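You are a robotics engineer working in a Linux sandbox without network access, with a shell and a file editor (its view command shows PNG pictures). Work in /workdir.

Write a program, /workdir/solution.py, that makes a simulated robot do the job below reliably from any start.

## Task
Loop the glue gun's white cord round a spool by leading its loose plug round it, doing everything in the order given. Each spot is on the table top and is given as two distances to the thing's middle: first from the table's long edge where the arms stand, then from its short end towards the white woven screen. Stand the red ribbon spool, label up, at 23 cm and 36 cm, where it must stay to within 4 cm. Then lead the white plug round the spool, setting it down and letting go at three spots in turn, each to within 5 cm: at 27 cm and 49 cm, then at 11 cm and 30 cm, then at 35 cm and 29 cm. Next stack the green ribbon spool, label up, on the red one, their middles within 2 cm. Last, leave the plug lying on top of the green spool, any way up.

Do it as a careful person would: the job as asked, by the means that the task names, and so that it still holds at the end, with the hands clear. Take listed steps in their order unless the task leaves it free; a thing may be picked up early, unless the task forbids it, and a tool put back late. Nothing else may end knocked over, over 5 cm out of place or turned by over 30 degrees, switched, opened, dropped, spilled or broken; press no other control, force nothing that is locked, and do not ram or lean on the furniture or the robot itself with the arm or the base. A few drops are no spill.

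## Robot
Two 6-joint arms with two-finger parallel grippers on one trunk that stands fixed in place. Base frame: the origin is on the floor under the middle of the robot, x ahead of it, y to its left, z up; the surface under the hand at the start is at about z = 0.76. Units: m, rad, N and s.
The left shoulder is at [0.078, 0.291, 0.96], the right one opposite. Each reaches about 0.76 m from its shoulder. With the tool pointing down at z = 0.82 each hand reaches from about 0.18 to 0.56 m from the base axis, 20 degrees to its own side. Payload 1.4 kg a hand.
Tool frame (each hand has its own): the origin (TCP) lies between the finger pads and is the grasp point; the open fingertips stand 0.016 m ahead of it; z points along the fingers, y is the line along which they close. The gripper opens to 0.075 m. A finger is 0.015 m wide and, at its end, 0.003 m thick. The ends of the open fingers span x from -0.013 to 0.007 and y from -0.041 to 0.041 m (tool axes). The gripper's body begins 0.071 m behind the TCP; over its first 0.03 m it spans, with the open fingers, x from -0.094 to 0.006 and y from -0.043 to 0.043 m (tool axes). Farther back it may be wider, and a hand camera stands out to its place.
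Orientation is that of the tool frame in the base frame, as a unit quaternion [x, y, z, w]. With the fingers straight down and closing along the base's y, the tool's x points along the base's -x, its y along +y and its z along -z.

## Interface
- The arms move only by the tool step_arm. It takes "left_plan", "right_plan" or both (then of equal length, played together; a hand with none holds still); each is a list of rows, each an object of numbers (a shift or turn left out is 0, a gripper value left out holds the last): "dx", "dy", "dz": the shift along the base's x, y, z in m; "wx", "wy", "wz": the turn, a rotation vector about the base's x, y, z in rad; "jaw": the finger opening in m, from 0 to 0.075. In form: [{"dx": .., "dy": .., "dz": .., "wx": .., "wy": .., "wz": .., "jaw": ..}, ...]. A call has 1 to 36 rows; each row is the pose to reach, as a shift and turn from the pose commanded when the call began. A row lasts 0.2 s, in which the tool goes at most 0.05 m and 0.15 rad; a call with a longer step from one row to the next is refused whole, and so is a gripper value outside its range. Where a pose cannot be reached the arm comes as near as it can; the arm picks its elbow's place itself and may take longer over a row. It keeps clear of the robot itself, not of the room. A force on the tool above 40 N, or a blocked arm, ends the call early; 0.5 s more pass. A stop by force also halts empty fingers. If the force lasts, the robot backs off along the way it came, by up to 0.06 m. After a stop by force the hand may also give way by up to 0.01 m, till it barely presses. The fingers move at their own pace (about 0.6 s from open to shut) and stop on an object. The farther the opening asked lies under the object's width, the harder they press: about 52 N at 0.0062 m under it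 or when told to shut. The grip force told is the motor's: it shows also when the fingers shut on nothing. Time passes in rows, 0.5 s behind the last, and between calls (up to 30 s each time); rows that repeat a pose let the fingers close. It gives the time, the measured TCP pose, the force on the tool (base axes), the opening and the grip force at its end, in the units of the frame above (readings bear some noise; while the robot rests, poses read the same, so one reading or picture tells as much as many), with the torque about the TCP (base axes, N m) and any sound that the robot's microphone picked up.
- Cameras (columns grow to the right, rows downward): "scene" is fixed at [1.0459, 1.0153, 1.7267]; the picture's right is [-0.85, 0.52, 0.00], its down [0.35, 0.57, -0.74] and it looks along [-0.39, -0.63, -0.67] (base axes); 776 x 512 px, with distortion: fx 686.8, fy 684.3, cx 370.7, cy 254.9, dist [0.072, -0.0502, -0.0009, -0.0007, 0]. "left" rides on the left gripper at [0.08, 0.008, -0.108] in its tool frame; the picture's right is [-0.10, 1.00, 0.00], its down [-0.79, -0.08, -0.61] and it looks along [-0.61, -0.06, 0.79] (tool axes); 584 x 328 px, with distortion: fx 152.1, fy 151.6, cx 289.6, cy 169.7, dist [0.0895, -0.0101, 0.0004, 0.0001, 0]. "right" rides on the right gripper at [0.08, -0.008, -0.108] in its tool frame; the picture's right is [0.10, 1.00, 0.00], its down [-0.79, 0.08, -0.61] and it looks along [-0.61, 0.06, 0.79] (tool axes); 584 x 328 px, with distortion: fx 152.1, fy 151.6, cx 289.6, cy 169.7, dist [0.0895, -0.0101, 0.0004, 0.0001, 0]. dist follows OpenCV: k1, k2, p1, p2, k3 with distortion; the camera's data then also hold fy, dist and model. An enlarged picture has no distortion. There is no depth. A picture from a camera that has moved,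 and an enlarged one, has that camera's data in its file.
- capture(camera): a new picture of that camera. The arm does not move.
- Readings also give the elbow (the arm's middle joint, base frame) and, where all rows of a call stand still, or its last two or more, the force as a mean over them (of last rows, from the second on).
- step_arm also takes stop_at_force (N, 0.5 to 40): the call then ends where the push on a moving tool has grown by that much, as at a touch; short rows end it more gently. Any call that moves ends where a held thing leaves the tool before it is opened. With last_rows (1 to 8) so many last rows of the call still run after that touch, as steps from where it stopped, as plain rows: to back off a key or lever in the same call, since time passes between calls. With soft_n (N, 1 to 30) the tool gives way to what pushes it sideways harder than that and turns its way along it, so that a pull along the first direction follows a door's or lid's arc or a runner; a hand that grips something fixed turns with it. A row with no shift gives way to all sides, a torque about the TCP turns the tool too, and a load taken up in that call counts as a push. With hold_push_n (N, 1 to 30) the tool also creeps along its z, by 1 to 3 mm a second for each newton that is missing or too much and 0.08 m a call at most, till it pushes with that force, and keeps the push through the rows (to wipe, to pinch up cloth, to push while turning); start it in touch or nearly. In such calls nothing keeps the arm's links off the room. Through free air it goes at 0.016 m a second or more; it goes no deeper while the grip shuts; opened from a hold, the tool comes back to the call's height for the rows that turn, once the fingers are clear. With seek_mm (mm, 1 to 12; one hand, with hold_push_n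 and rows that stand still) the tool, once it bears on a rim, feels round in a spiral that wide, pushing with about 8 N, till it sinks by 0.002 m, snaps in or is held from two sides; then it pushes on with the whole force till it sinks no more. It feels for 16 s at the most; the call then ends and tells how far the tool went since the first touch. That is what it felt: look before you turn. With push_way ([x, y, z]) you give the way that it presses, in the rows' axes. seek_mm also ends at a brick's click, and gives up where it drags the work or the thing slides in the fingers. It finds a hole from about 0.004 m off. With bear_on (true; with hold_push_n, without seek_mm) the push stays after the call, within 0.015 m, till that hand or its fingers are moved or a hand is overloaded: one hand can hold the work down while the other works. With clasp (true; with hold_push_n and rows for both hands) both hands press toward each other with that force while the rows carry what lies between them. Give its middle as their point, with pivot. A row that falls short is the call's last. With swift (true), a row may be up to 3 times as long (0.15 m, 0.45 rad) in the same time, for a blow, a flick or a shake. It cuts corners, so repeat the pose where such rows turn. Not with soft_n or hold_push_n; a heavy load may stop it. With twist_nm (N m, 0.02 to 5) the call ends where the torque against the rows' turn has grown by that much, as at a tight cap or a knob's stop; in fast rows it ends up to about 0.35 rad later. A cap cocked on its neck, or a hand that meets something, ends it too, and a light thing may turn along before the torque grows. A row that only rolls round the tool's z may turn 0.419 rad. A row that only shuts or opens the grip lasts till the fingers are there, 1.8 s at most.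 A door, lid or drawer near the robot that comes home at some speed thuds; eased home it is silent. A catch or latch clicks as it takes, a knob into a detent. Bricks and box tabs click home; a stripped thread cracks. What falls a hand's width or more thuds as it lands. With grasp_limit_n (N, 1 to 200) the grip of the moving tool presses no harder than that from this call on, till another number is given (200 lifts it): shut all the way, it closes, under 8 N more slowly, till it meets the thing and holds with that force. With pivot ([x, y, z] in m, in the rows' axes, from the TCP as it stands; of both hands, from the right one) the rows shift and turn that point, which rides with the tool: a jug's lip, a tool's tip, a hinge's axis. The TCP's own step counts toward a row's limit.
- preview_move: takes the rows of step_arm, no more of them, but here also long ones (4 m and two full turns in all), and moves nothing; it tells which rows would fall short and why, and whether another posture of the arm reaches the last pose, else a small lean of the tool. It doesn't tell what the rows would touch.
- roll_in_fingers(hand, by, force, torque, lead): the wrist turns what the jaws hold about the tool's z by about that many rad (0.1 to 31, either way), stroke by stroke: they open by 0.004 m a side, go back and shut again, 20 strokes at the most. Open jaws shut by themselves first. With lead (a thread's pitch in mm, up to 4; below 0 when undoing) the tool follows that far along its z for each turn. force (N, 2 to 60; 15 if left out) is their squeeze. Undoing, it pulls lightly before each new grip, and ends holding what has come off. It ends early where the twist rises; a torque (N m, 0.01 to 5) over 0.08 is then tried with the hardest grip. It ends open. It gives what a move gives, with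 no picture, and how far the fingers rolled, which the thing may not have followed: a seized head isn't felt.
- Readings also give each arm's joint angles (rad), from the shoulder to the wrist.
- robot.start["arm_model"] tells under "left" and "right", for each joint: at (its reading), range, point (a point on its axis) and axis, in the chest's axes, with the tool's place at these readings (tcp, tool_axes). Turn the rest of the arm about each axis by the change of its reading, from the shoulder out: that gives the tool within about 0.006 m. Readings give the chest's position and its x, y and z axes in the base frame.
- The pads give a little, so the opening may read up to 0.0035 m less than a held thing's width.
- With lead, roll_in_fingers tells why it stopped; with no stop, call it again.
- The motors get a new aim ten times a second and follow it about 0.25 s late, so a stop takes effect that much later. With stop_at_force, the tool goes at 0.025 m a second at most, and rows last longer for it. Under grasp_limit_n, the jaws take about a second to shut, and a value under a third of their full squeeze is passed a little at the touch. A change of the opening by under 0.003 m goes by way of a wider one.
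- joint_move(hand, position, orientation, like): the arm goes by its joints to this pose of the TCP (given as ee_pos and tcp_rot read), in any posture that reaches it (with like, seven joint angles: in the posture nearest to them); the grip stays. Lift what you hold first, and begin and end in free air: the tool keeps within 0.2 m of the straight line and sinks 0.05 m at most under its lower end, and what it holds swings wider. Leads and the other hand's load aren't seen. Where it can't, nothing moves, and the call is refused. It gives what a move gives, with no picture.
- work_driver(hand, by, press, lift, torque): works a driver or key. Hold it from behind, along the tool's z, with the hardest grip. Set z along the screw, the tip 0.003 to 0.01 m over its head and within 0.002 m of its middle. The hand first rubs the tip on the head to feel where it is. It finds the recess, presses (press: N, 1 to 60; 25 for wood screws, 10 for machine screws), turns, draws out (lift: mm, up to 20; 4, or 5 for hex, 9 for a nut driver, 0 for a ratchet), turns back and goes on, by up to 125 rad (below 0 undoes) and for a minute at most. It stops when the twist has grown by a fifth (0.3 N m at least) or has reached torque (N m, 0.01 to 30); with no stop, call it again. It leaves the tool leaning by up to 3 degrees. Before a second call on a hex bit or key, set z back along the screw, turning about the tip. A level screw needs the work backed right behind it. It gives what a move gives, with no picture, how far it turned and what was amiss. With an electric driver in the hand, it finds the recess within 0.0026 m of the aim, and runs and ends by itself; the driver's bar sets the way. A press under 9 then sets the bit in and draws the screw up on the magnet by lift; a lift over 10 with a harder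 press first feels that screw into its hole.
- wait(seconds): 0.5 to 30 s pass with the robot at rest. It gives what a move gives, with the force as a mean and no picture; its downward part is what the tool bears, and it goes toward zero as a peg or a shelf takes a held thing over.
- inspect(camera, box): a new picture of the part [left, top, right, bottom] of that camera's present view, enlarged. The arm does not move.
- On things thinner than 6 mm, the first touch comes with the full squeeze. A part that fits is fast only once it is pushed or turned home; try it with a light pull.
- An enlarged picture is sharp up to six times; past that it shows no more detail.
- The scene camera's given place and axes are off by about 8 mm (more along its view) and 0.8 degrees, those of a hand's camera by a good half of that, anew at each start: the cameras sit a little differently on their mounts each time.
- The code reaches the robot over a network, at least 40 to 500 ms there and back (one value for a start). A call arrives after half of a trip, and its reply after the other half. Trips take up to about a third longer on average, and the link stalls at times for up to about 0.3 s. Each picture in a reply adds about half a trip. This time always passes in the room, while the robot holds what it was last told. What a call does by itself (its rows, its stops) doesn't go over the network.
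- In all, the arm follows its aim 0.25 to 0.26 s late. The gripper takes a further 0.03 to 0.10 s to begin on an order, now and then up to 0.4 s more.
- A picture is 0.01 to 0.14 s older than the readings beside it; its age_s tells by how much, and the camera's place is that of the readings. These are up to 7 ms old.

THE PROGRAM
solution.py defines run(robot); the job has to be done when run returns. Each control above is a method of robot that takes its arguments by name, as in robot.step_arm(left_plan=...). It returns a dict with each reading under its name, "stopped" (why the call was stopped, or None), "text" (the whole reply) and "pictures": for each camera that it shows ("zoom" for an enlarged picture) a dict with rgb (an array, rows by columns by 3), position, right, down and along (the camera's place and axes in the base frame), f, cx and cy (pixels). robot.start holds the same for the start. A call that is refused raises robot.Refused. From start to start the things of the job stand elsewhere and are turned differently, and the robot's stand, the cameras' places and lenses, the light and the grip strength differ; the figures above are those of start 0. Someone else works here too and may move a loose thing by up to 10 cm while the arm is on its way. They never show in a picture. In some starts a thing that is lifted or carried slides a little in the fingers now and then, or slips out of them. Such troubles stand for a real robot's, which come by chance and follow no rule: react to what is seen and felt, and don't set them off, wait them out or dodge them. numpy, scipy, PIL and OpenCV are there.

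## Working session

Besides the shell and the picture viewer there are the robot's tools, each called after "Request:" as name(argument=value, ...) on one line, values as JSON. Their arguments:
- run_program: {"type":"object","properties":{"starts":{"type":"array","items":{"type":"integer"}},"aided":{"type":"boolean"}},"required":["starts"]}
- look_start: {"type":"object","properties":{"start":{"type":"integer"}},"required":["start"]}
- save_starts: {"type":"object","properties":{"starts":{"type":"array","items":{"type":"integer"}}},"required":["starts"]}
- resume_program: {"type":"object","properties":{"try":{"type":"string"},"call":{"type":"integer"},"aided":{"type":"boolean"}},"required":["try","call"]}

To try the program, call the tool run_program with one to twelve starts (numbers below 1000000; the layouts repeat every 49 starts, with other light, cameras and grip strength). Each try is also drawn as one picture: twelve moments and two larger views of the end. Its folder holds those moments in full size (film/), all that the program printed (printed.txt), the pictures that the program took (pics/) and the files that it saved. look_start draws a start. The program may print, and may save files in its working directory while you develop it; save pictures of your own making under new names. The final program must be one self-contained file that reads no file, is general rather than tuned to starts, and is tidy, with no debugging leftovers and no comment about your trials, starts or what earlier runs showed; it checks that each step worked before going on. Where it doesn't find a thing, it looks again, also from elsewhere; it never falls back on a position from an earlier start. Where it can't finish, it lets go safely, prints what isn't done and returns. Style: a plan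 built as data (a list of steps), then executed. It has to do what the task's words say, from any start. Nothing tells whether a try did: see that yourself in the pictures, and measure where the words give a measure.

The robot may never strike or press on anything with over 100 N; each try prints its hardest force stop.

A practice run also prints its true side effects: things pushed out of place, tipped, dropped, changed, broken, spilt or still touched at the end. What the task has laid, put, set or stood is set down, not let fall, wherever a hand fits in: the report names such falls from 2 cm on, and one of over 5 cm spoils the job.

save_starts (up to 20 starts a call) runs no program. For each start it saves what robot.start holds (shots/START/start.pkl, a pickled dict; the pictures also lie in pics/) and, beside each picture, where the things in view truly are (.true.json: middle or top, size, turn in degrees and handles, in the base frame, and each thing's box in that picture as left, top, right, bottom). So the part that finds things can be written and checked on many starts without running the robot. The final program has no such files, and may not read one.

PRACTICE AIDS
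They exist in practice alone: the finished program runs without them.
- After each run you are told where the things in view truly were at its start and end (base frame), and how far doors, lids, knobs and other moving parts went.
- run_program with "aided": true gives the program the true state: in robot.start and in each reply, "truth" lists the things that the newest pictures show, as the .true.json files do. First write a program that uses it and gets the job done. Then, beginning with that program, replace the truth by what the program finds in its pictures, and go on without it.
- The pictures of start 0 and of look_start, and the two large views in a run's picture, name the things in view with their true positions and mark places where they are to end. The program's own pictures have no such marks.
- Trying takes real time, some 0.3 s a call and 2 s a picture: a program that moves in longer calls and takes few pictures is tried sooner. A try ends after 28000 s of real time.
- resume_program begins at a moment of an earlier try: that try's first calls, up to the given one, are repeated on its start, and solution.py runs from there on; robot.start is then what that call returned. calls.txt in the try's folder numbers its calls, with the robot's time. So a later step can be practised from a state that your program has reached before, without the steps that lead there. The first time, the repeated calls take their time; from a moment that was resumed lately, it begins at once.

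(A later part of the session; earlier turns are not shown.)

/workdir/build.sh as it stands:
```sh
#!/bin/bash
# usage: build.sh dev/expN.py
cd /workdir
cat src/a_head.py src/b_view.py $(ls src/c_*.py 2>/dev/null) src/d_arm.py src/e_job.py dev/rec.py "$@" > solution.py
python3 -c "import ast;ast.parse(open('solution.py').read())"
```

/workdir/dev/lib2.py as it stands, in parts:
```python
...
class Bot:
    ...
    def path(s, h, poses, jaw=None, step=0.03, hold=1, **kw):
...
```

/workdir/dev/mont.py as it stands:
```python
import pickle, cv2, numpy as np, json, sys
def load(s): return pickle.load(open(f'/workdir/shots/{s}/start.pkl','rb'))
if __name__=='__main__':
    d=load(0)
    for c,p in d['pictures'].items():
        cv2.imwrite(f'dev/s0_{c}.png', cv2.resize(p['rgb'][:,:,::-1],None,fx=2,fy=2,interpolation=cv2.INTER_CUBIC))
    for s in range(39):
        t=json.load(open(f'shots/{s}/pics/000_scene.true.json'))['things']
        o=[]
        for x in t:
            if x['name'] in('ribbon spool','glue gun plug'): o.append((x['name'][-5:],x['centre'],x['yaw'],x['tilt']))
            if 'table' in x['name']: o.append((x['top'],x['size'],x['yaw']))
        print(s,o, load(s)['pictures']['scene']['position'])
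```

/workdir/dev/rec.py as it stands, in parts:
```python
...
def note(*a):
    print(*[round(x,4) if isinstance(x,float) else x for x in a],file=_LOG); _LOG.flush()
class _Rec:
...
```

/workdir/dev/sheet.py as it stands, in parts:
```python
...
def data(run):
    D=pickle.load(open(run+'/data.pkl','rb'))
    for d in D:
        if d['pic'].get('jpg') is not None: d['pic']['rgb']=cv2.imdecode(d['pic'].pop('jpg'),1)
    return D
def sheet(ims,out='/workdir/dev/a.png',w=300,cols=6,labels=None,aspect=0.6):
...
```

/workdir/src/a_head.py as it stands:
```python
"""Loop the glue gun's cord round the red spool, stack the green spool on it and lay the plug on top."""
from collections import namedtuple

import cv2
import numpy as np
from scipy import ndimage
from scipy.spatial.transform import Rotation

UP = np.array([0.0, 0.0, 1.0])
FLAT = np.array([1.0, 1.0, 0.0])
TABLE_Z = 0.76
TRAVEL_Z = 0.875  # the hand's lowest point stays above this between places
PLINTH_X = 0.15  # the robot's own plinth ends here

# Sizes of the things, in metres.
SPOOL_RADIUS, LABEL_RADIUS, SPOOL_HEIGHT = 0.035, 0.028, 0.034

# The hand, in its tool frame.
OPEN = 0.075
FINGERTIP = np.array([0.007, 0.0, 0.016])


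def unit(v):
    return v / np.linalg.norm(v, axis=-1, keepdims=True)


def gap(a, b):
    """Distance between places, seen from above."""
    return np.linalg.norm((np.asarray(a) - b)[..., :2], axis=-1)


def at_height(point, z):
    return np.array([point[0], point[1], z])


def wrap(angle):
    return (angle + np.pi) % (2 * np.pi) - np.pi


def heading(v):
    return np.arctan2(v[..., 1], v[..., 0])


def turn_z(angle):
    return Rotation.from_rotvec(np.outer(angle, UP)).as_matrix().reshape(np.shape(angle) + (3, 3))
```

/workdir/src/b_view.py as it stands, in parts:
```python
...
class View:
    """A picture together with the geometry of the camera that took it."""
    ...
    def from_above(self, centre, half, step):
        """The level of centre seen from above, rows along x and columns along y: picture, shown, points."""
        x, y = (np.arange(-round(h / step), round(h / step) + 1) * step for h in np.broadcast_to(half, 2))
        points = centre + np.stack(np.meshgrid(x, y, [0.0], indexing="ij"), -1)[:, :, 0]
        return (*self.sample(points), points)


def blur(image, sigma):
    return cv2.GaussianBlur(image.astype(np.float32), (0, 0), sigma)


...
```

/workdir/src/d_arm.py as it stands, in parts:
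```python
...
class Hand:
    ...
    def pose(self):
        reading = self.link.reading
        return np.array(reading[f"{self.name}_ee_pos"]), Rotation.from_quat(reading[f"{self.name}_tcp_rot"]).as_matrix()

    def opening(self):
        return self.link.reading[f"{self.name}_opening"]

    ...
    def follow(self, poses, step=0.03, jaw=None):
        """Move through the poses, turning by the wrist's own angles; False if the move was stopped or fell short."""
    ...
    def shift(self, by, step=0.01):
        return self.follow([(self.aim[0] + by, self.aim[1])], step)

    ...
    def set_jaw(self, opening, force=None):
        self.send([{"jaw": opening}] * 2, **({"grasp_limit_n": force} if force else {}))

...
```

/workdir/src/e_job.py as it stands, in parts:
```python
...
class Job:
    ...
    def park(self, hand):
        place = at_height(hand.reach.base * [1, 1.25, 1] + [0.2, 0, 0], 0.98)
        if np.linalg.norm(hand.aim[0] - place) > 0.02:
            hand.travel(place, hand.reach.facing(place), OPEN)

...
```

View /workdir/dev/a.png

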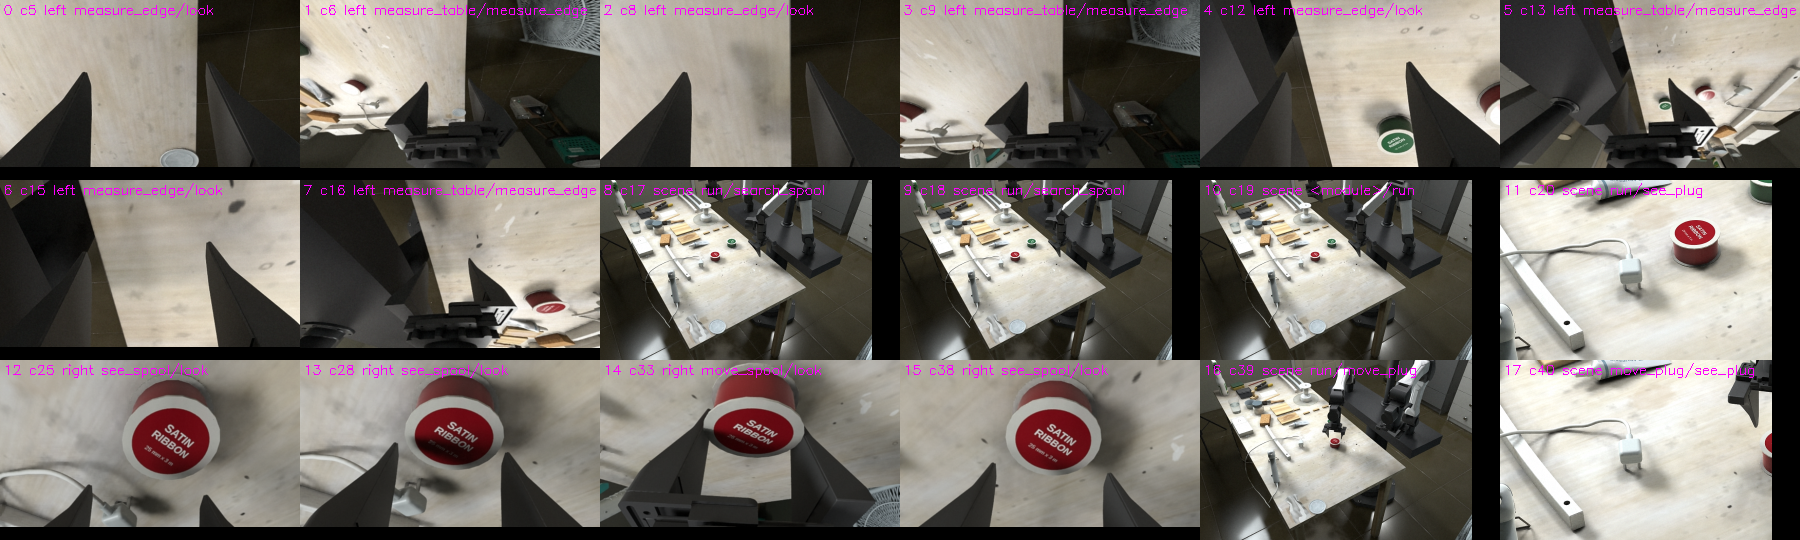

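Request:
run_program(starts=[0], aided=true)

```text
start 0: the program crashed; ended at 251 s after 194 calls; force stops 0; side effects: none; picture: runs/011_start0/film.png
truly, at the start (base frame, m): ribbon spool middle [0.499, -0.042, 0.777], turned 89.0 degrees; craft table far end top [0.55, 0.23, 0.76], turned 0.0 degrees; glue gun plug middle [0.61, -0.019, 0.78], turned 156.0 degrees; craft table top [0.66, -0.5, 0.76], turned 0.0 degrees; ribbon spool middle [0.334, -0.108, 0.777], turned 39.0 degrees; small wooden block middle [0.33, -0.33, 0.765], turned 0.0 degrees; craft adhesive tube middle [0.52, -0.23, 0.771], turned 90.0 degrees; small wooden block middle [0.25, -0.33, 0.765], turned 0.0 degrees; small wooden block middle [0.41, -0.33, 0.765], turned 0.0 degrees; adhesive tube cap middle [0.582, -0.23, 0.779], turned 90.0 degrees; wooden plaque middle [0.55, -0.33, 0.767], turned 0.0 degrees; small wooden block middle [0.45, -0.41, 0.765], turned 0.0 degrees; candle holder middle [0.318, -0.506, 0.822], turned 0.0 degrees; round glass plate middle [0.32, -0.51, 0.762], turned 0.0 degrees; wooden slat middle [0.723, -0.13, 0.773], turned 90.0 degrees
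truly, at the end (base frame, m): ribbon spool middle [0.536, 0.111, 0.777], turned 170.0 degrees; craft table far end top [0.55, 0.23, 0.76], turned 0.0 degrees; glue gun plug middle [0.496, 0.112, 0.827], turned 139.0 degrees; craft table top [0.66, -0.5, 0.76], turned 0.0 degrees; ribbon spool middle [0.546, 0.105, 0.811], turned 103.0 degrees; candle holder middle [0.318, -0.506, 0.822], turned 0.0 degrees; small wooden block middle [0.25, -0.33, 0.765], turned 0.0 degrees; small wooden block middle [0.33, -0.33, 0.765], turned 0.0 degrees; small wooden block middle [0.41, -0.33, 0.765], turned 0.0 degrees; round glass plate middle [0.32, -0.51, 0.762], turned 0.0 degrees; small wooden block middle [0.45, -0.41, 0.765], turned 0.0 degrees; loaded glue stick middle [0.833, 0.12, 0.918], slid to 0.0 (shut 0.0, open 0.134); hot glue gun middle [0.821, 0.081, 0.792], turned 74.0 degrees; glue gun trigger middle [0.823, 0.086, 0.812], turned to -0.0 degrees (shut 0.0, open 20.0); glue gun stand middle [0.802, 0.013, 0.778], turned to -0.0 degrees (shut 0.0, open 120.0); wooden slat middle [0.723, -0.13, 0.773], turned 90.0 degrees
truly, parts that move: glue gun stand turns from 0 (shut) to 120 (open) degrees: -0 at the start, -0 to -0 on the way, -0 at the end; loaded glue stick slides from 0 (shut) to 134 (open) mm: 0 at the start, 0 to 0 on the way, 0 at the end; glue gun trigger turns from 0 (shut) to 20 (open) degrees: -0 at the start, -0 to -0 on the way, -0 at the end
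Traceback (most recent call last):
  File "solution.py", line 805, in run
    if j.move_plug(at_height(j.spools['green'],TABLE_Z+2*SPOOL_HEIGHT),np.radians(90)): break
       ~~~~~~~~~~~^^^^^^^^^^^^^^^^^^^^^^^^^^^^^^^^^^^^^^^^^^^^^^^^^^^^^^^^^^^^^^^^^^^^
  File "solution.py", line 715, in move_plug
    raise Unfinished("the plug is out of reach")
<run_path>.Unfinished: the plug is out of reach
```

```bash
cd /workdir && tail -n +14 runs/011_start0/log.txt | cut -c1-190 && python3 dev/sheet.py runs/011_start0 "d['cam']=='scene' and d['zoom']" 450
```

```text
   PLUG [0.61, -0.019, 0.78] 156.0 1  [[0.428, 0.081, 0.777], [0.334, -0.108, 0.777]] call 40
  plan left 1.6504 [ 29.7376  43.5893 102.5408 114.    ]
  plan right 0.6118 [  7.8567  40.4892  68.1634 114.    ]
   PLUG [0.61, -0.019, 0.78] 156.0 1 [ 0.0224  0.0335 -0.0861] [[0.428, 0.081, 0.777], [0.334, -0.108, 0.777]] call 43
   PLUG [0.61, -0.019, 0.78] 156.0 1 [ 0.0142  0.0217 -0.0437] [[0.428, 0.081, 0.777], [0.334, -0.108, 0.777]] call 45
  opening 0.0296 [0.0039 0.004  0.0009]
   PLUG [0.616, -0.02, 0.781] 153.0 2 [ 0.005  -0.0003 -0.0018] [[0.428, 0.081, 0.777], [0.334, -0.108, 0.777]] call 48
   PLUG [0.467, -0.039, 0.807] -140.0 4 [-0.0031 -0.0004  0.0072] [[0.428, 0.081, 0.777], [0.334, -0.108, 0.777]] call 50
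  down 0.0051 0.0052 -0.0061
  down 0.002 0.0031 -0.007
  down -0.0027 0.0047 -0.0063
  down -0.0064 0.0037 -0.0066
  down -0.0093 0.0029 -0.0077
  down -0.0098 0.0005 -0.0112
  carried True 0.0296
   PLUG [0.467, -0.039, 0.78] -140.0 4 [-0.0041 -0.0012  0.0079] [[0.428, 0.081, 0.777], [0.334, -0.108, 0.777]] call 58
   PLUG [0.507, -0.034, 0.78] -163.0 3 [ 0.0125  0.028  -0.0604] [[0.428, 0.081, 0.777], [0.334, -0.108, 0.777]] call 61
   PLUG [0.507, -0.034, 0.78] -163.0 3  [[0.428, 0.081, 0.777], [0.334, -0.108, 0.777]] call 63
  plan left 0.2003 [ 2.2852 22.979  73.     73.    ]
  plan right 0.0818 [ 2.8532  2.8648 61.5408 73.    ]
   TEXT ['right hand out of reach, approached as far as the arm can: row 2 (row 2: joint 4 at its end (1 is at the shoulder); short by 0.018 m and 0.017 rad)']
   TEXT ['right hand out of reach, approached as far as the arm can: row 3 (row 3: joint 4 at its end (1 is at the shoulder); short by 0.002 m and 0.105 rad)']
   PLUG [0.507, -0.034, 0.78] -163.0 3 [-0.0046  0.023  -0.0927] [[0.428, 0.081, 0.777], [0.334, -0.108, 0.777]] call 66
   TEXT ['right hand out of reach, approached as far as the arm can: row 3 (row 3: joint 4 at its end (1 is at the shoulder); short by 0.002 m and 0.105 rad)']
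   TEXT ['right hand out of reach, approached as far as the arm can: row 2 (row 2: joint 4 at its end (1 is at the shoulder); short by 0.002 m and 0.052 rad)']
   TEXT ['right hand out of reach, approached as far as the arm can: row 2 (row 2: joint 4 at its end (1 is at the shoulder); short by 0.002 m and 0.052 rad)']
   TEXT ['right hand out of reach, approached as far as the arm can: row 2 (row 2: joint 4 at its end (1 is at the shoulder); short by 0.002 m and 0.052 rad)']
   TEXT ['right hand out of reach, approached as far as the arm can: row 2 (row 2: joint 4 at its end (1 is at the shoulder); short by 0.002 m and 0.052 rad)']
   PLUG [0.507, -0.034, 0.78] -163.0 3 [-0.0076  0.0113 -0.0733] [[0.428, 0.081, 0.777], [0.334, -0.108, 0.777]] call 72
  opening 0.0 [-0.0006  0.0009  0.007 ]
   PLUG [0.514, -0.099, 0.78] -163.0 2 [ 0.0087 -0.0686 -0.012 ] [[0.428, 0.081, 0.777], [0.334, -0.108, 0.777]] call 78
   PLUG [0.514, -0.099, 0.78] -163.0 2  [[0.428, 0.081, 0.777], [0.334, -0.108, 0.777]] call 82
  plan left 0.2849 [ 2.1378 35.4672 73.     73.    ]
  plan right 0.0555 [ 0.8886  5.7296 73.     73.    ]
   PLUG [0.514, -0.099, 0.78] -163.0 2 [ 0.0054 -0.0114 -0.0844] [[0.428, 0.081, 0.777], [0.334, -0.108, 0.777]] call 85
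   PLUG [0.514, -0.099, 0.78] -163.0 2 [ 0.0029 -0.0066 -0.0492] [[0.428, 0.081, 0.777], [0.334, -0.108, 0.777]] call 88
  opening 0.0298 [ 0.002  -0.0009  0.0013]
   PLUG [0.512, -0.1, 0.78] -162.0 3 [-0.003  -0.0034 -0.006 ] [[0.428, 0.081, 0.777], [0.334, -0.108, 0.777]] call 92
   PLUG [0.46, -0.046, 0.802] -91.0 6 [-0.0015 -0.0124 -0.004 ] [[0.428, 0.081, 0.777], [0.334, -0.108, 0.777]] call 94
  down 0.0042 0.0056 -0.0086
  down 0.001 0.0032 -0.0094
  down -0.0006 0.0016 -0.0118
  down -0.0009 0.0003 -0.0155
  carried True 0.0298
   PLUG [0.461, -0.045, 0.78] -90.0 6 [-0.0023 -0.0128 -0.0038] [[0.428, 0.081, 0.777], [0.334, -0.108, 0.777]] call 100
   PLUG [0.523, -0.042, 0.78] -160.0 1 [ 0.0703 -0.0063 -0.0701] [[0.428, 0.081, 0.777], [0.334, -0.108, 0.777]] call 103
SPOT [0.3019 0.1554 0.76  ]
   PLUG [0.523, -0.042, 0.78] -160.0 1  [[0.428, 0.081, 0.777], [0.334, -0.108, 0.777]] call 106
  plan right 0.4365 [  4.4145  36.013  -34.3775   0.    ]
   PLUG [0.523, -0.042, 0.78] -160.0 1 [-0.0046  0.0366 -0.0741] [[0.428, 0.081, 0.777], [0.334, -0.108, 0.777]] call 109
   PLUG [0.523, -0.042, 0.78] -160.0 1 [-0.0038  0.0217 -0.0413] [[0.428, 0.081, 0.777], [0.334, -0.108, 0.777]] call 112
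  opening 0.0296 [-0.0014  0.0014 -0.0014]
   PLUG [0.519, -0.043, 0.781] -161.0 3 [-0.004   0.0028  0.0001] [[0.428, 0.081, 0.777], [0.334, -0.108, 0.777]] call 116
   PLUG [0.316, 0.144, 0.795] 165.0 3 [ 0.0148 -0.0066 -0.0079] [[0.428, 0.081, 0.777], [0.32, -0.101, 0.777]] call 119
  down 0.0059 0.0003 -0.0095
  carried True 0.0296
   PLUG [0.315, 0.145, 0.781] 165.0 3 [ 0.0142 -0.0068 -0.0072] [[0.428, 0.081, 0.777], [0.32, -0.101, 0.777]] call 122
   PLUG [0.316, 0.143, 0.78] -175.0 1 [ 0.0293  0.0191 -0.0748] [[0.428, 0.081, 0.777], [0.32, -0.101, 0.777]] call 125
SPOT [0.5418 0.1677 0.76  ]
   PLUG [0.316, 0.143, 0.78] -175.0 1  [[0.428, 0.081, 0.777], [0.32, -0.101, 0.777]] call 128
  plan left 0.2251 [  1.8975   0.     -49.1634 -95.    ]
   PLUG [0.316, 0.143, 0.78] -175.0 1 [-0.0018 -0.002  -0.0969] [[0.428, 0.081, 0.777], [0.32, -0.101, 0.777]] call 133
   PLUG [0.316, 0.143, 0.78] -175.0 1 [-0.0011 -0.0015 -0.053 ] [[0.428, 0.081, 0.777], [0.32, -0.101, 0.777]] call 135
  opening 0.0296 [ 0.0004  0.0005 -0.0005]
   PLUG [0.319, 0.142, 0.78] -175.0 1 [ 0.003  -0.0045 -0.0045] [[0.428, 0.081, 0.777], [0.32, -0.101, 0.777]] call 138
   PLUG [0.537, 0.169, 0.797] 137.0 2 [-0.0078 -0.002  -0.0058] [[0.526, 0.11, 0.777], [0.32, -0.101, 0.777]] call 141
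  down 0.0064 0.003 -0.0072
  down 0.0031 0.0033 -0.0079
  down 0.0025 0.0006 -0.0113
  carried True 0.0296
   PLUG [0.539, 0.168, 0.783] 137.0 2 [-0.008  -0.0019 -0.0045] [[0.526, 0.11, 0.777], [0.32, -0.101, 0.777]] call 146
   PLUG [0.526, 0.172, 0.78] 150.0 11 [-0.015   0.     -0.0746] [[0.526, 0.11, 0.777], [0.32, -0.101, 0.777]] call 149
spool red (array([0.5286, 0.1015, 0.7914]), np.float32(0.8880448))
PLAN green left 16.0428
spool green (array([ 0.318 , -0.1179,  0.8015]), np.float32(1.3884213))
spool green (array([ 0.3137, -0.1172,  0.8046]), np.float32(1.1530417))
  off [ 0.0036 -0.0025 -0.001 ]
spool green (array([ 0.3132, -0.1163,  0.8057]), np.float32(1.1371647))
  off [ 0.0009 -0.0003 -0.0003]
  at [ 0.0009 -0.0036  0.0028]
  opening 0.0684
  down 0.0074 0.004 -0.0085
  down 0.0071 0.0003 -0.0122
spool green (array([0.5348, 0.0986, 0.8349]), np.float32(1.4075508))
   PLUG [0.521, 0.174, 0.78] 152.0 9  [[0.526, 0.111, 0.777], [0.532, 0.105, 0.812]] call 174
  plan left 0.6696 [  19.8926   17.1887 -117.6225 -152.    ]
   PLUG [0.521, 0.174, 0.78] 152.0 9 [ 0.007   0.0213 -0.0843] [[0.526, 0.111, 0.777], [0.532, 0.105, 0.812]] call 177
   PLUG [0.521, 0.174, 0.78] 152.0 9 [ 0.0023  0.0163 -0.05  ] [[0.526, 0.111, 0.777], [0.532, 0.105, 0.812]] call 179
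  opening 0.0295 [ 0.0002  0.0016 -0.0003]
   PLUG [0.517, 0.171, 0.78] 170.0 10 [-0.0034 -0.0003 -0.0036] [[0.536, 0.112, 0.777], [0.546, 0.106, 0.811]] call 182
   PLUG [0.531, 0.114, 0.87] 53.0 11 [-0.003   0.0112 -0.0054] [[0.536, 0.112, 0.777], [0.546, 0.106, 0.811]] call 184
  down 0.0011 0.005 -0.0026
  down 0.0009 0.0002 -0.0064
  down 0.0006 0.0003 -0.0101
  carried True 0.0293
   PLUG [0.53, 0.114, 0.848] 53.0 11 [-0.0033  0.0111 -0.0045] [[0.536, 0.112, 0.777], [0.546, 0.105, 0.811]] call 189
   PLUG [0.496, 0.112, 0.827] 139.0 84 [-0.0219 -0.0005 -0.101 ] [[0.536, 0.111, 0.777], [0.546, 0.105, 0.811]] call 192
   PLUG [0.496, 0.112, 0.827] 139.0 84  [[0.536, 0.111, 0.777], [0.546, 0.105, 0.811]] call 194
```

View /workdir/dev/a.png

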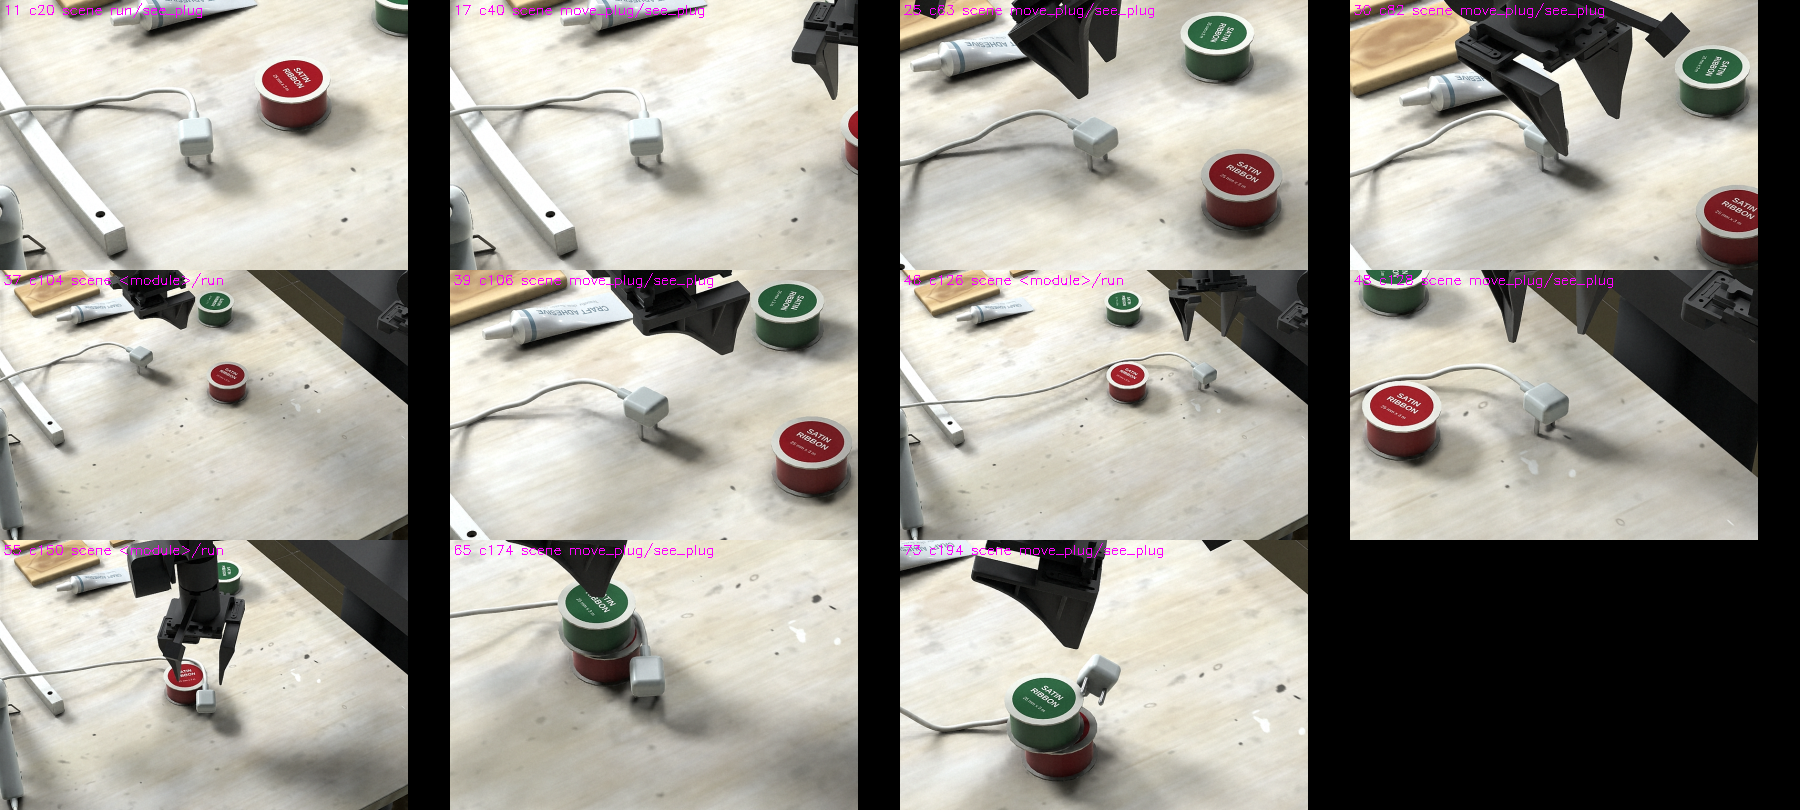

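```bash
cd /workdir && python3 - <<'EOF'
import sys; sys.path.insert(0,'dev')
from sheet import *
D=data('runs/011_start0')
idx=[i for i,d in enumerate(D) if d['cam']=='scene' and not d['zoom']][3:]
print([(i,D[i]['n']) for i in idx])
sheet([D[i]['pic']['rgb'][150:450,80:520] for i in idx],w=600,cols=3,labels=[f"{i} c{D[i]['n']}" for i in idx],aspect=0.68)
EOF
```

```text
[(16, 39), (24, 62), (29, 81), (38, 105), (47, 127), (64, 173), (72, 193)]
```

View /workdir/dev/a.png

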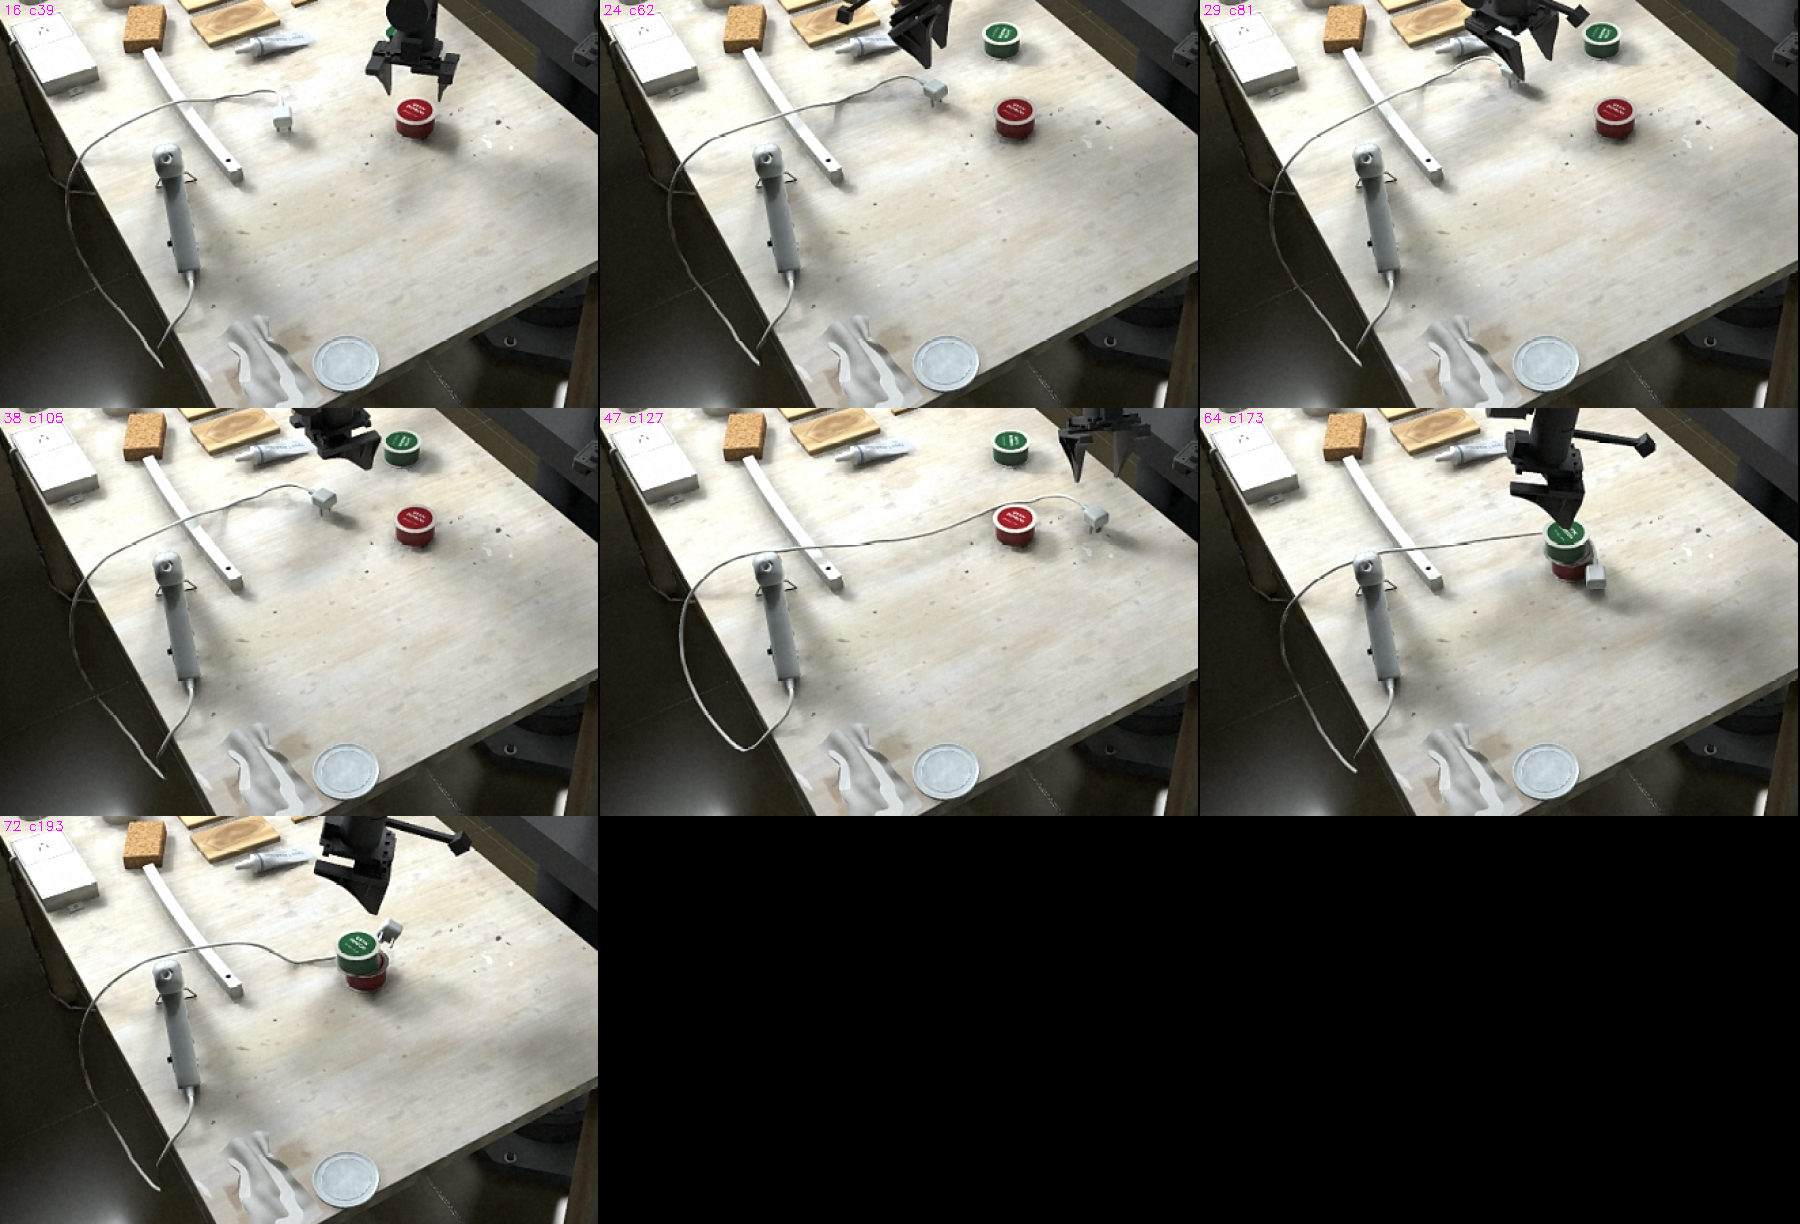

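```bash
cd /workdir && cat > dev/t.py <<'EOF'
from mont import *
from sheet import sheet
for f in ('a_head','b_view'): exec(open(f'/workdir/src/{f}.py').read())
ims=[];L=[]
for s in range(49):
    d=load(s); v=View(d['pictures']['scene'])
    T=json.load(open(f'/workdir/shots/{s}/pics/000_scene.true.json'))['things']
    far=[t for t in T if t['name']=='craft table far end'][0]['top']; corner=np.array([far[0]-0.35,far[1]+0.22,0.785])
    p=[t for t in T if t['name']=='glue gun plug'][0]
    rgb,sh,_=v.from_above(corner+[0.52,-0.46,0],(0.24,0.2),0.0015)
    g=rgb.mean(2); hp=g-blur(g,8)
    ims.append(np.clip(rgb*0.6+hp[...,None]*2.2+20,0,255)[::-1,::-1]); L.append(f"{s} y{p['yaw']:.0f} t{p['tilt']}")
sheet(ims,w=200,cols=10,labels=L,aspect=1.2)
EOF
cd dev && python3 t.py; python3 -c "import mujoco" 2>&1 | tail -1; which gcc g++ cc; python3 -c "import numba" 2>&1 | tail -1
```

```text
ModuleNotFoundError: No module named 'numba'which: no gcc in (/usr/local/sbin:/usr/local/bin:/usr/sbin:/usr/bin:/sbin:/bin)
which: no g++ in (/usr/local/sbin:/usr/local/bin:/usr/sbin:/usr/bin:/sbin:/bin)
which: no cc in (/usr/local/sbin:/usr/local/bin:/usr/sbin:/usr/bin:/sbin:/bin)
```

View /workdir/dev/a.png

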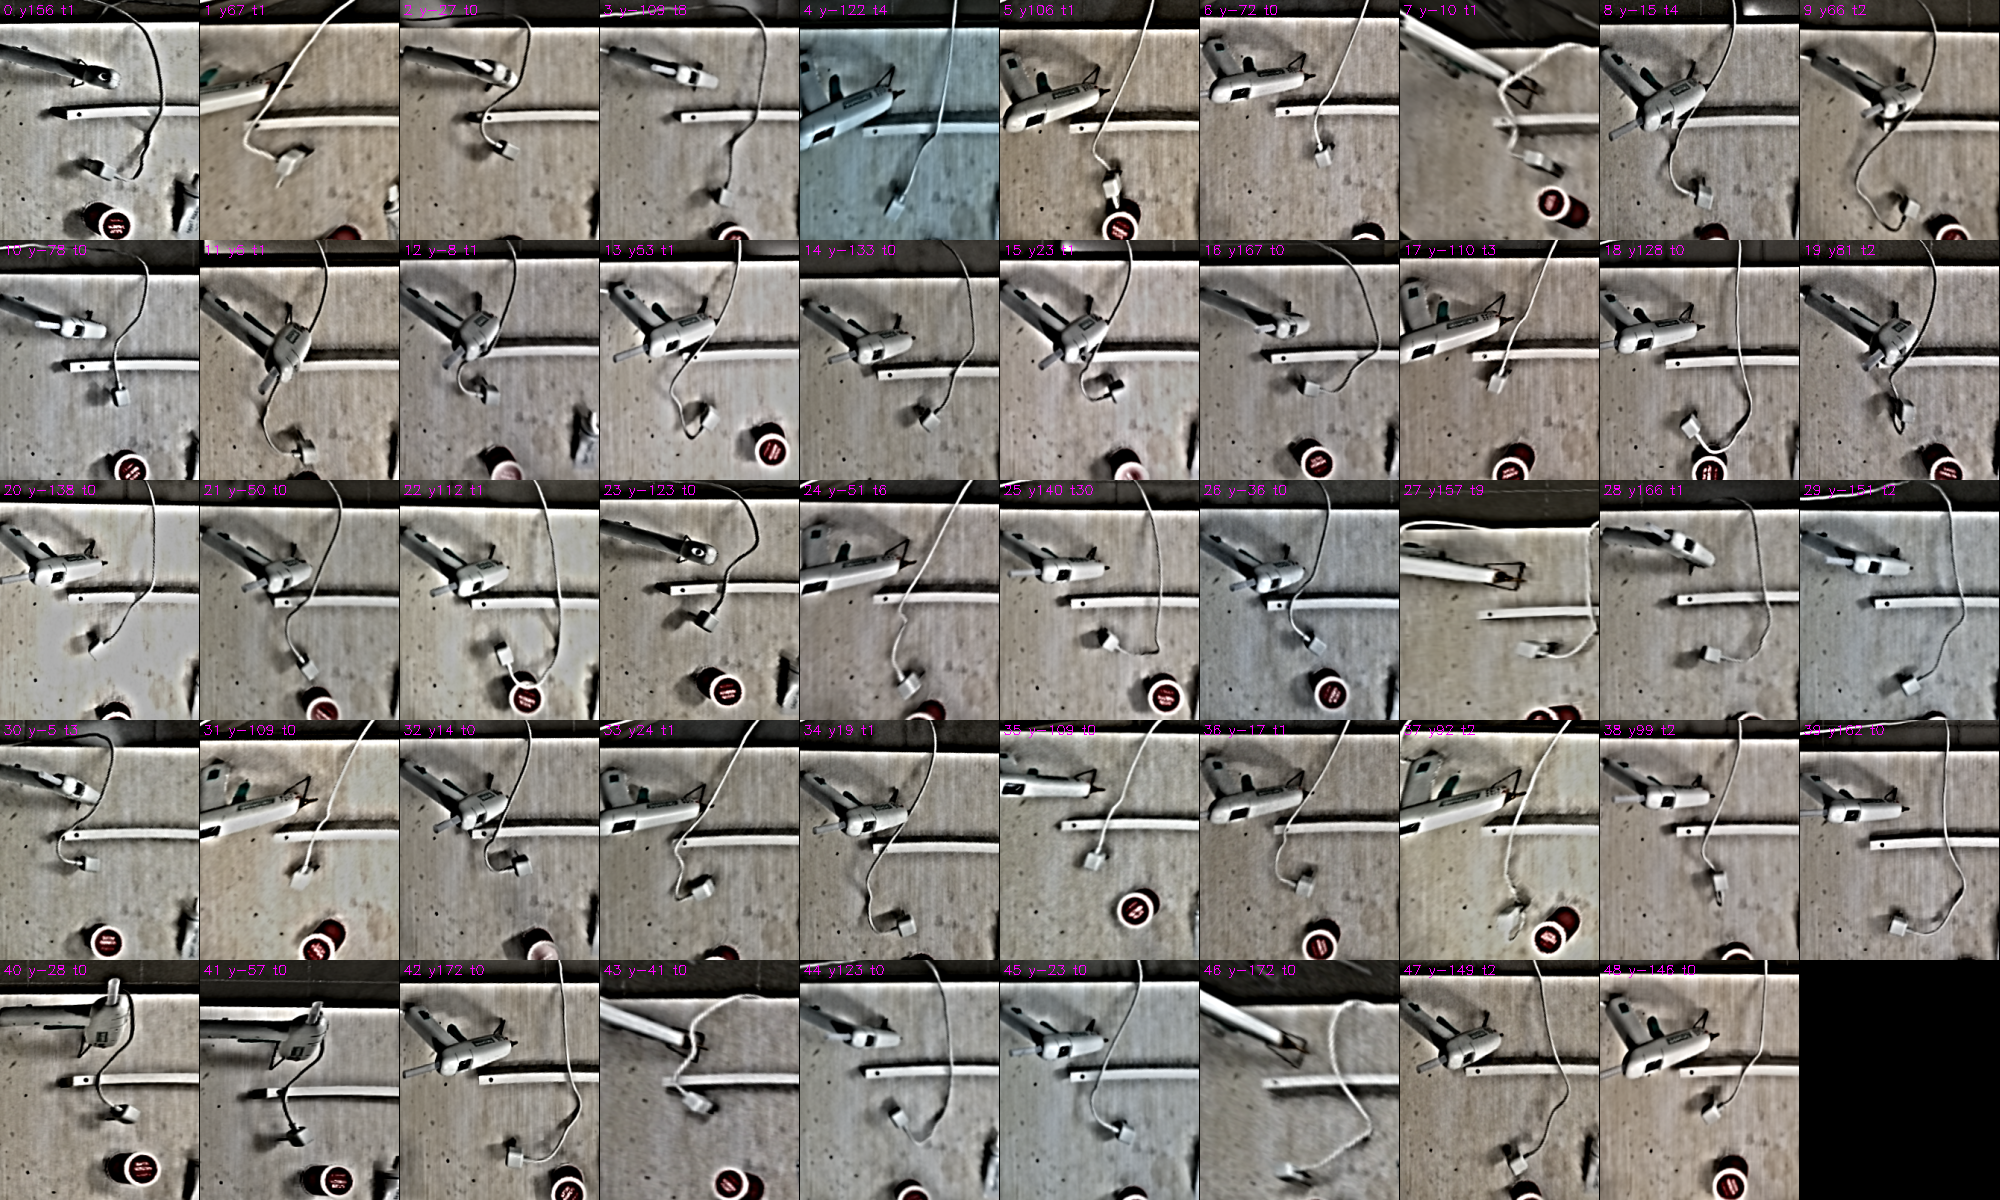

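```bash
cd /workdir && cat > dev/resume.py <<'EOF'

def resumed(robot,layout):
    class R: pass
    robot=_Rec(robot)
    robot.start=_pickle.load(open(f'/workdir/shots/{layout}/start.pkl','rb'))
    j=Job(robot); j.link.reading=robot.wait(seconds=0.5)
    for h in j.hands: h.aim=h.pose()
    return robot,j
def snap(j,tag):
    r=j.link.robot.capture(camera='scene'); _DATA[-1]['tag']=tag
    t=_TRUTH['plug']; note(tag,'plug',t['centre'],t['yaw'],t['tilt'],[x['centre'] for x in r['truth'] if x['name']=='ribbon spool'],[(x['centre'],x['yaw']) for x in r['truth'] if x['name'] in('hot glue gun','wooden slat')],'call',j.link.robot.n)
EOF
cat > dev/exp4.py <<'EOF'
def run(robot):
    robot,j=resumed(robot,0)
    try:
        h=j.hands[0]; p0,r0=h.pose()
        j.park(j.hands[1])
        def go(x,y,dz,turn,step=0.015):
            h.follow([(np.array([x,y,p0[2]+dz]),turn_z(np.radians(turn))@r0)],step); snap(j,f'{x} {y} {turn}')
        go(0.30,0.14,0.004,20)
        go(0.24,0.18,0.004,30)
        h.set_jaw(0.062); snap(j,'open'); 
        h.set_jaw(0.0,30); note(h.opening())
        go(0.27,0.28,0.004,0)
        go(0.36,0.32,0.004,-20)
        go(0.46,0.28,0.004,-40)
        go(0.55,0.17,0.004,-50)
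        h.shift(-0.012*UP); h.set_jaw(0.075); h.shift(0.08*UP); snap(j,'released')
        robot.wait(seconds=10); snap(j,'later')
    finally:
        _pickle.dump(_DATA,open('data.pkl','wb'))
EOF
./build.sh dev/resume.py dev/exp4.py; cat > dev/cord.py <<'EOF'
import sys; sys.path.insert(0,'/workdir/dev')
from sheet import *
D=data(sys.argv[1]); box=eval(sys.argv[2]) if len(sys.argv)>2 else (80,150,560,450)
idx=[i for i,d in enumerate(D) if d['cam']=='scene' and not d['zoom']]
w=int(sys.argv[3]) if len(sys.argv)>3 else 450
sheet([D[i]['pic']['rgb'][box[1]:box[3],box[0]:box[2]] for i in idx],w=w,cols=1800//w,labels=[f"c{D[i]['n']} {D[i]['tag']}" for i in idx],aspect=(box[3]-box[1])/(box[2]-box[0]))
EOF
sed -n 136,140p runs/011_start0/calls.txt | cut -c1-200
```

```text
136 175.9 s step_arm
137 178.3 s step_arm
138 178.4 s inspect
139 183.8 s step_arm
140 185.0 s step_arm
```

Request:
resume_program(try="011_start0", call=138, aided=true)

```text
start 0: the program ran to its end; ended at 214 s after 22 calls; force stops 0; side effects: none; picture: runs/012_start0/film.png
truly, at the start (base frame, m): ribbon spool middle [0.499, -0.042, 0.777], turned 89.0 degrees; craft table far end top [0.55, 0.23, 0.76], turned 0.0 degrees; glue gun plug middle [0.61, -0.019, 0.78], turned 156.0 degrees; craft table top [0.66, -0.5, 0.76], turned 0.0 degrees; ribbon spool middle [0.334, -0.108, 0.777], turned 39.0 degrees; small wooden block middle [0.33, -0.33, 0.765], turned 0.0 degrees; craft adhesive tube middle [0.52, -0.23, 0.771], turned 90.0 degrees; small wooden block middle [0.25, -0.33, 0.765], turned 0.0 degrees; small wooden block middle [0.41, -0.33, 0.765], turned 0.0 degrees; adhesive tube cap middle [0.582, -0.23, 0.779], turned 90.0 degrees; wooden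 plaque middle [0.55, -0.33, 0.767], turned 0.0 degrees; small wooden block middle [0.45, -0.41, 0.765], turned 0.0 degrees; candle holder middle [0.318, -0.506, 0.822], turned 0.0 degrees; round glass plate middle [0.32, -0.51, 0.762], turned 0.0 degrees; wooden slat middle [0.723, -0.13, 0.773], turned 90.0 degrees
truly, at the end (base frame, m): ribbon spool middle [0.408, 0.128, 0.777], turned 73.0 degrees; craft table far end top [0.55, 0.23, 0.76], turned 0.0 degrees; glue gun plug middle [0.287, 0.219, 0.78], turned -170.0 degrees; craft table top [0.66, -0.5, 0.76], turned 0.0 degrees; ribbon spool middle [0.32, -0.101, 0.777], turned 61.0 degrees; glue gun cord middle [0.72, 0.087, 0.754]; candle holder middle [0.318, -0.506, 0.822], turned 0.0 degrees; small wooden block middle [0.25, -0.33, 0.765], turned 0.0 degrees; small wooden block middle [0.33, -0.33, 0.765], turned 0.0 degrees; small wooden block middle [0.41, -0.33, 0.765], turned 0.0 degrees; round glass plate middle [0.32, -0.51, 0.762], turned 0.0 degrees; hot glue gun middle [0.821, 0.081, 0.792], turned 74.0 degrees; glue gun trigger middle [0.823, 0.086, 0.812], turned to -0.0 degrees (shut 0.0, open 20.0); small wooden block middle [0.45, -0.41, 0.765], turned 0.0 degrees; loaded glue stick middle [0.833, 0.12, 0.918], slid to 0.0 (shut 0.0, open 0.134); glue gun stand middle [0.802, 0.013, 0.778], turned to -0.0 degrees (shut 0.0, open 120.0)
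truly, parts that move: glue gun stand turns from 0 (shut) to 120 (open) degrees: -0 at the start, -0 to -0 on the way, -0 at the end; glue gun trigger turns from 0 (shut) to 20 (open) degrees: -0 at the start, -0 to -0 on the way, -0 at the end; loaded glue stick slides from 0 (shut) to 134 (open) mm: 0 at the start, 0 to 0 on the way, 0 at the end
```

```bash
cd /workdir && cut -c1-220 runs/012_start0/log.txt; python3 dev/cord.py runs/012_start0
```

```text
0.3 0.14 20 plug [0.308, 0.139, 0.781] -155.0 2 [[0.428, 0.081, 0.777], [0.32, -0.101, 0.777]] [] call 3
0.24 0.18 30 plug [0.249, 0.176, 0.781] -146.0 2 [[0.414, 0.112, 0.777], [0.32, -0.101, 0.777]] [] call 5
open plug [0.27, 0.169, 0.781] -153.0 1 [[0.414, 0.112, 0.777], [0.32, -0.101, 0.777]] [] call 7
0.0277
   STOP step_arm stopped in row 8 (left hand): the held thing left the tool; the commanded pose is now the measured one
0.27 0.28 0 plug [0.287, 0.219, 0.78] -170.0 1 [[0.408, 0.128, 0.777], [0.32, -0.101, 0.777]] [] call 10
0.36 0.32 -20 plug [0.287, 0.219, 0.78] -170.0 1 [[0.408, 0.128, 0.777], [0.32, -0.101, 0.777]] [] call 12
0.46 0.28 -40 plug [0.287, 0.219, 0.78] -170.0 1 [[0.408, 0.128, 0.777], [0.32, -0.101, 0.777]] [] call 14
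0.55 0.17 -50 plug [0.287, 0.219, 0.78] -170.0 1 [[0.408, 0.128, 0.777], [0.32, -0.101, 0.777]] [([0.821, 0.081, 0.792], 74.0)] call 16
released plug [0.287, 0.219, 0.78] -170.0 1 [[0.408, 0.128, 0.777], [0.32, -0.101, 0.777]] [([0.821, 0.081, 0.792], 74.0)] call 20
later plug [0.287, 0.219, 0.78] -170.0 1 [[0.408, 0.128, 0.777], [0.32, -0.101, 0.777]] [([0.821, 0.081, 0.792], 74.0)] call 22
```

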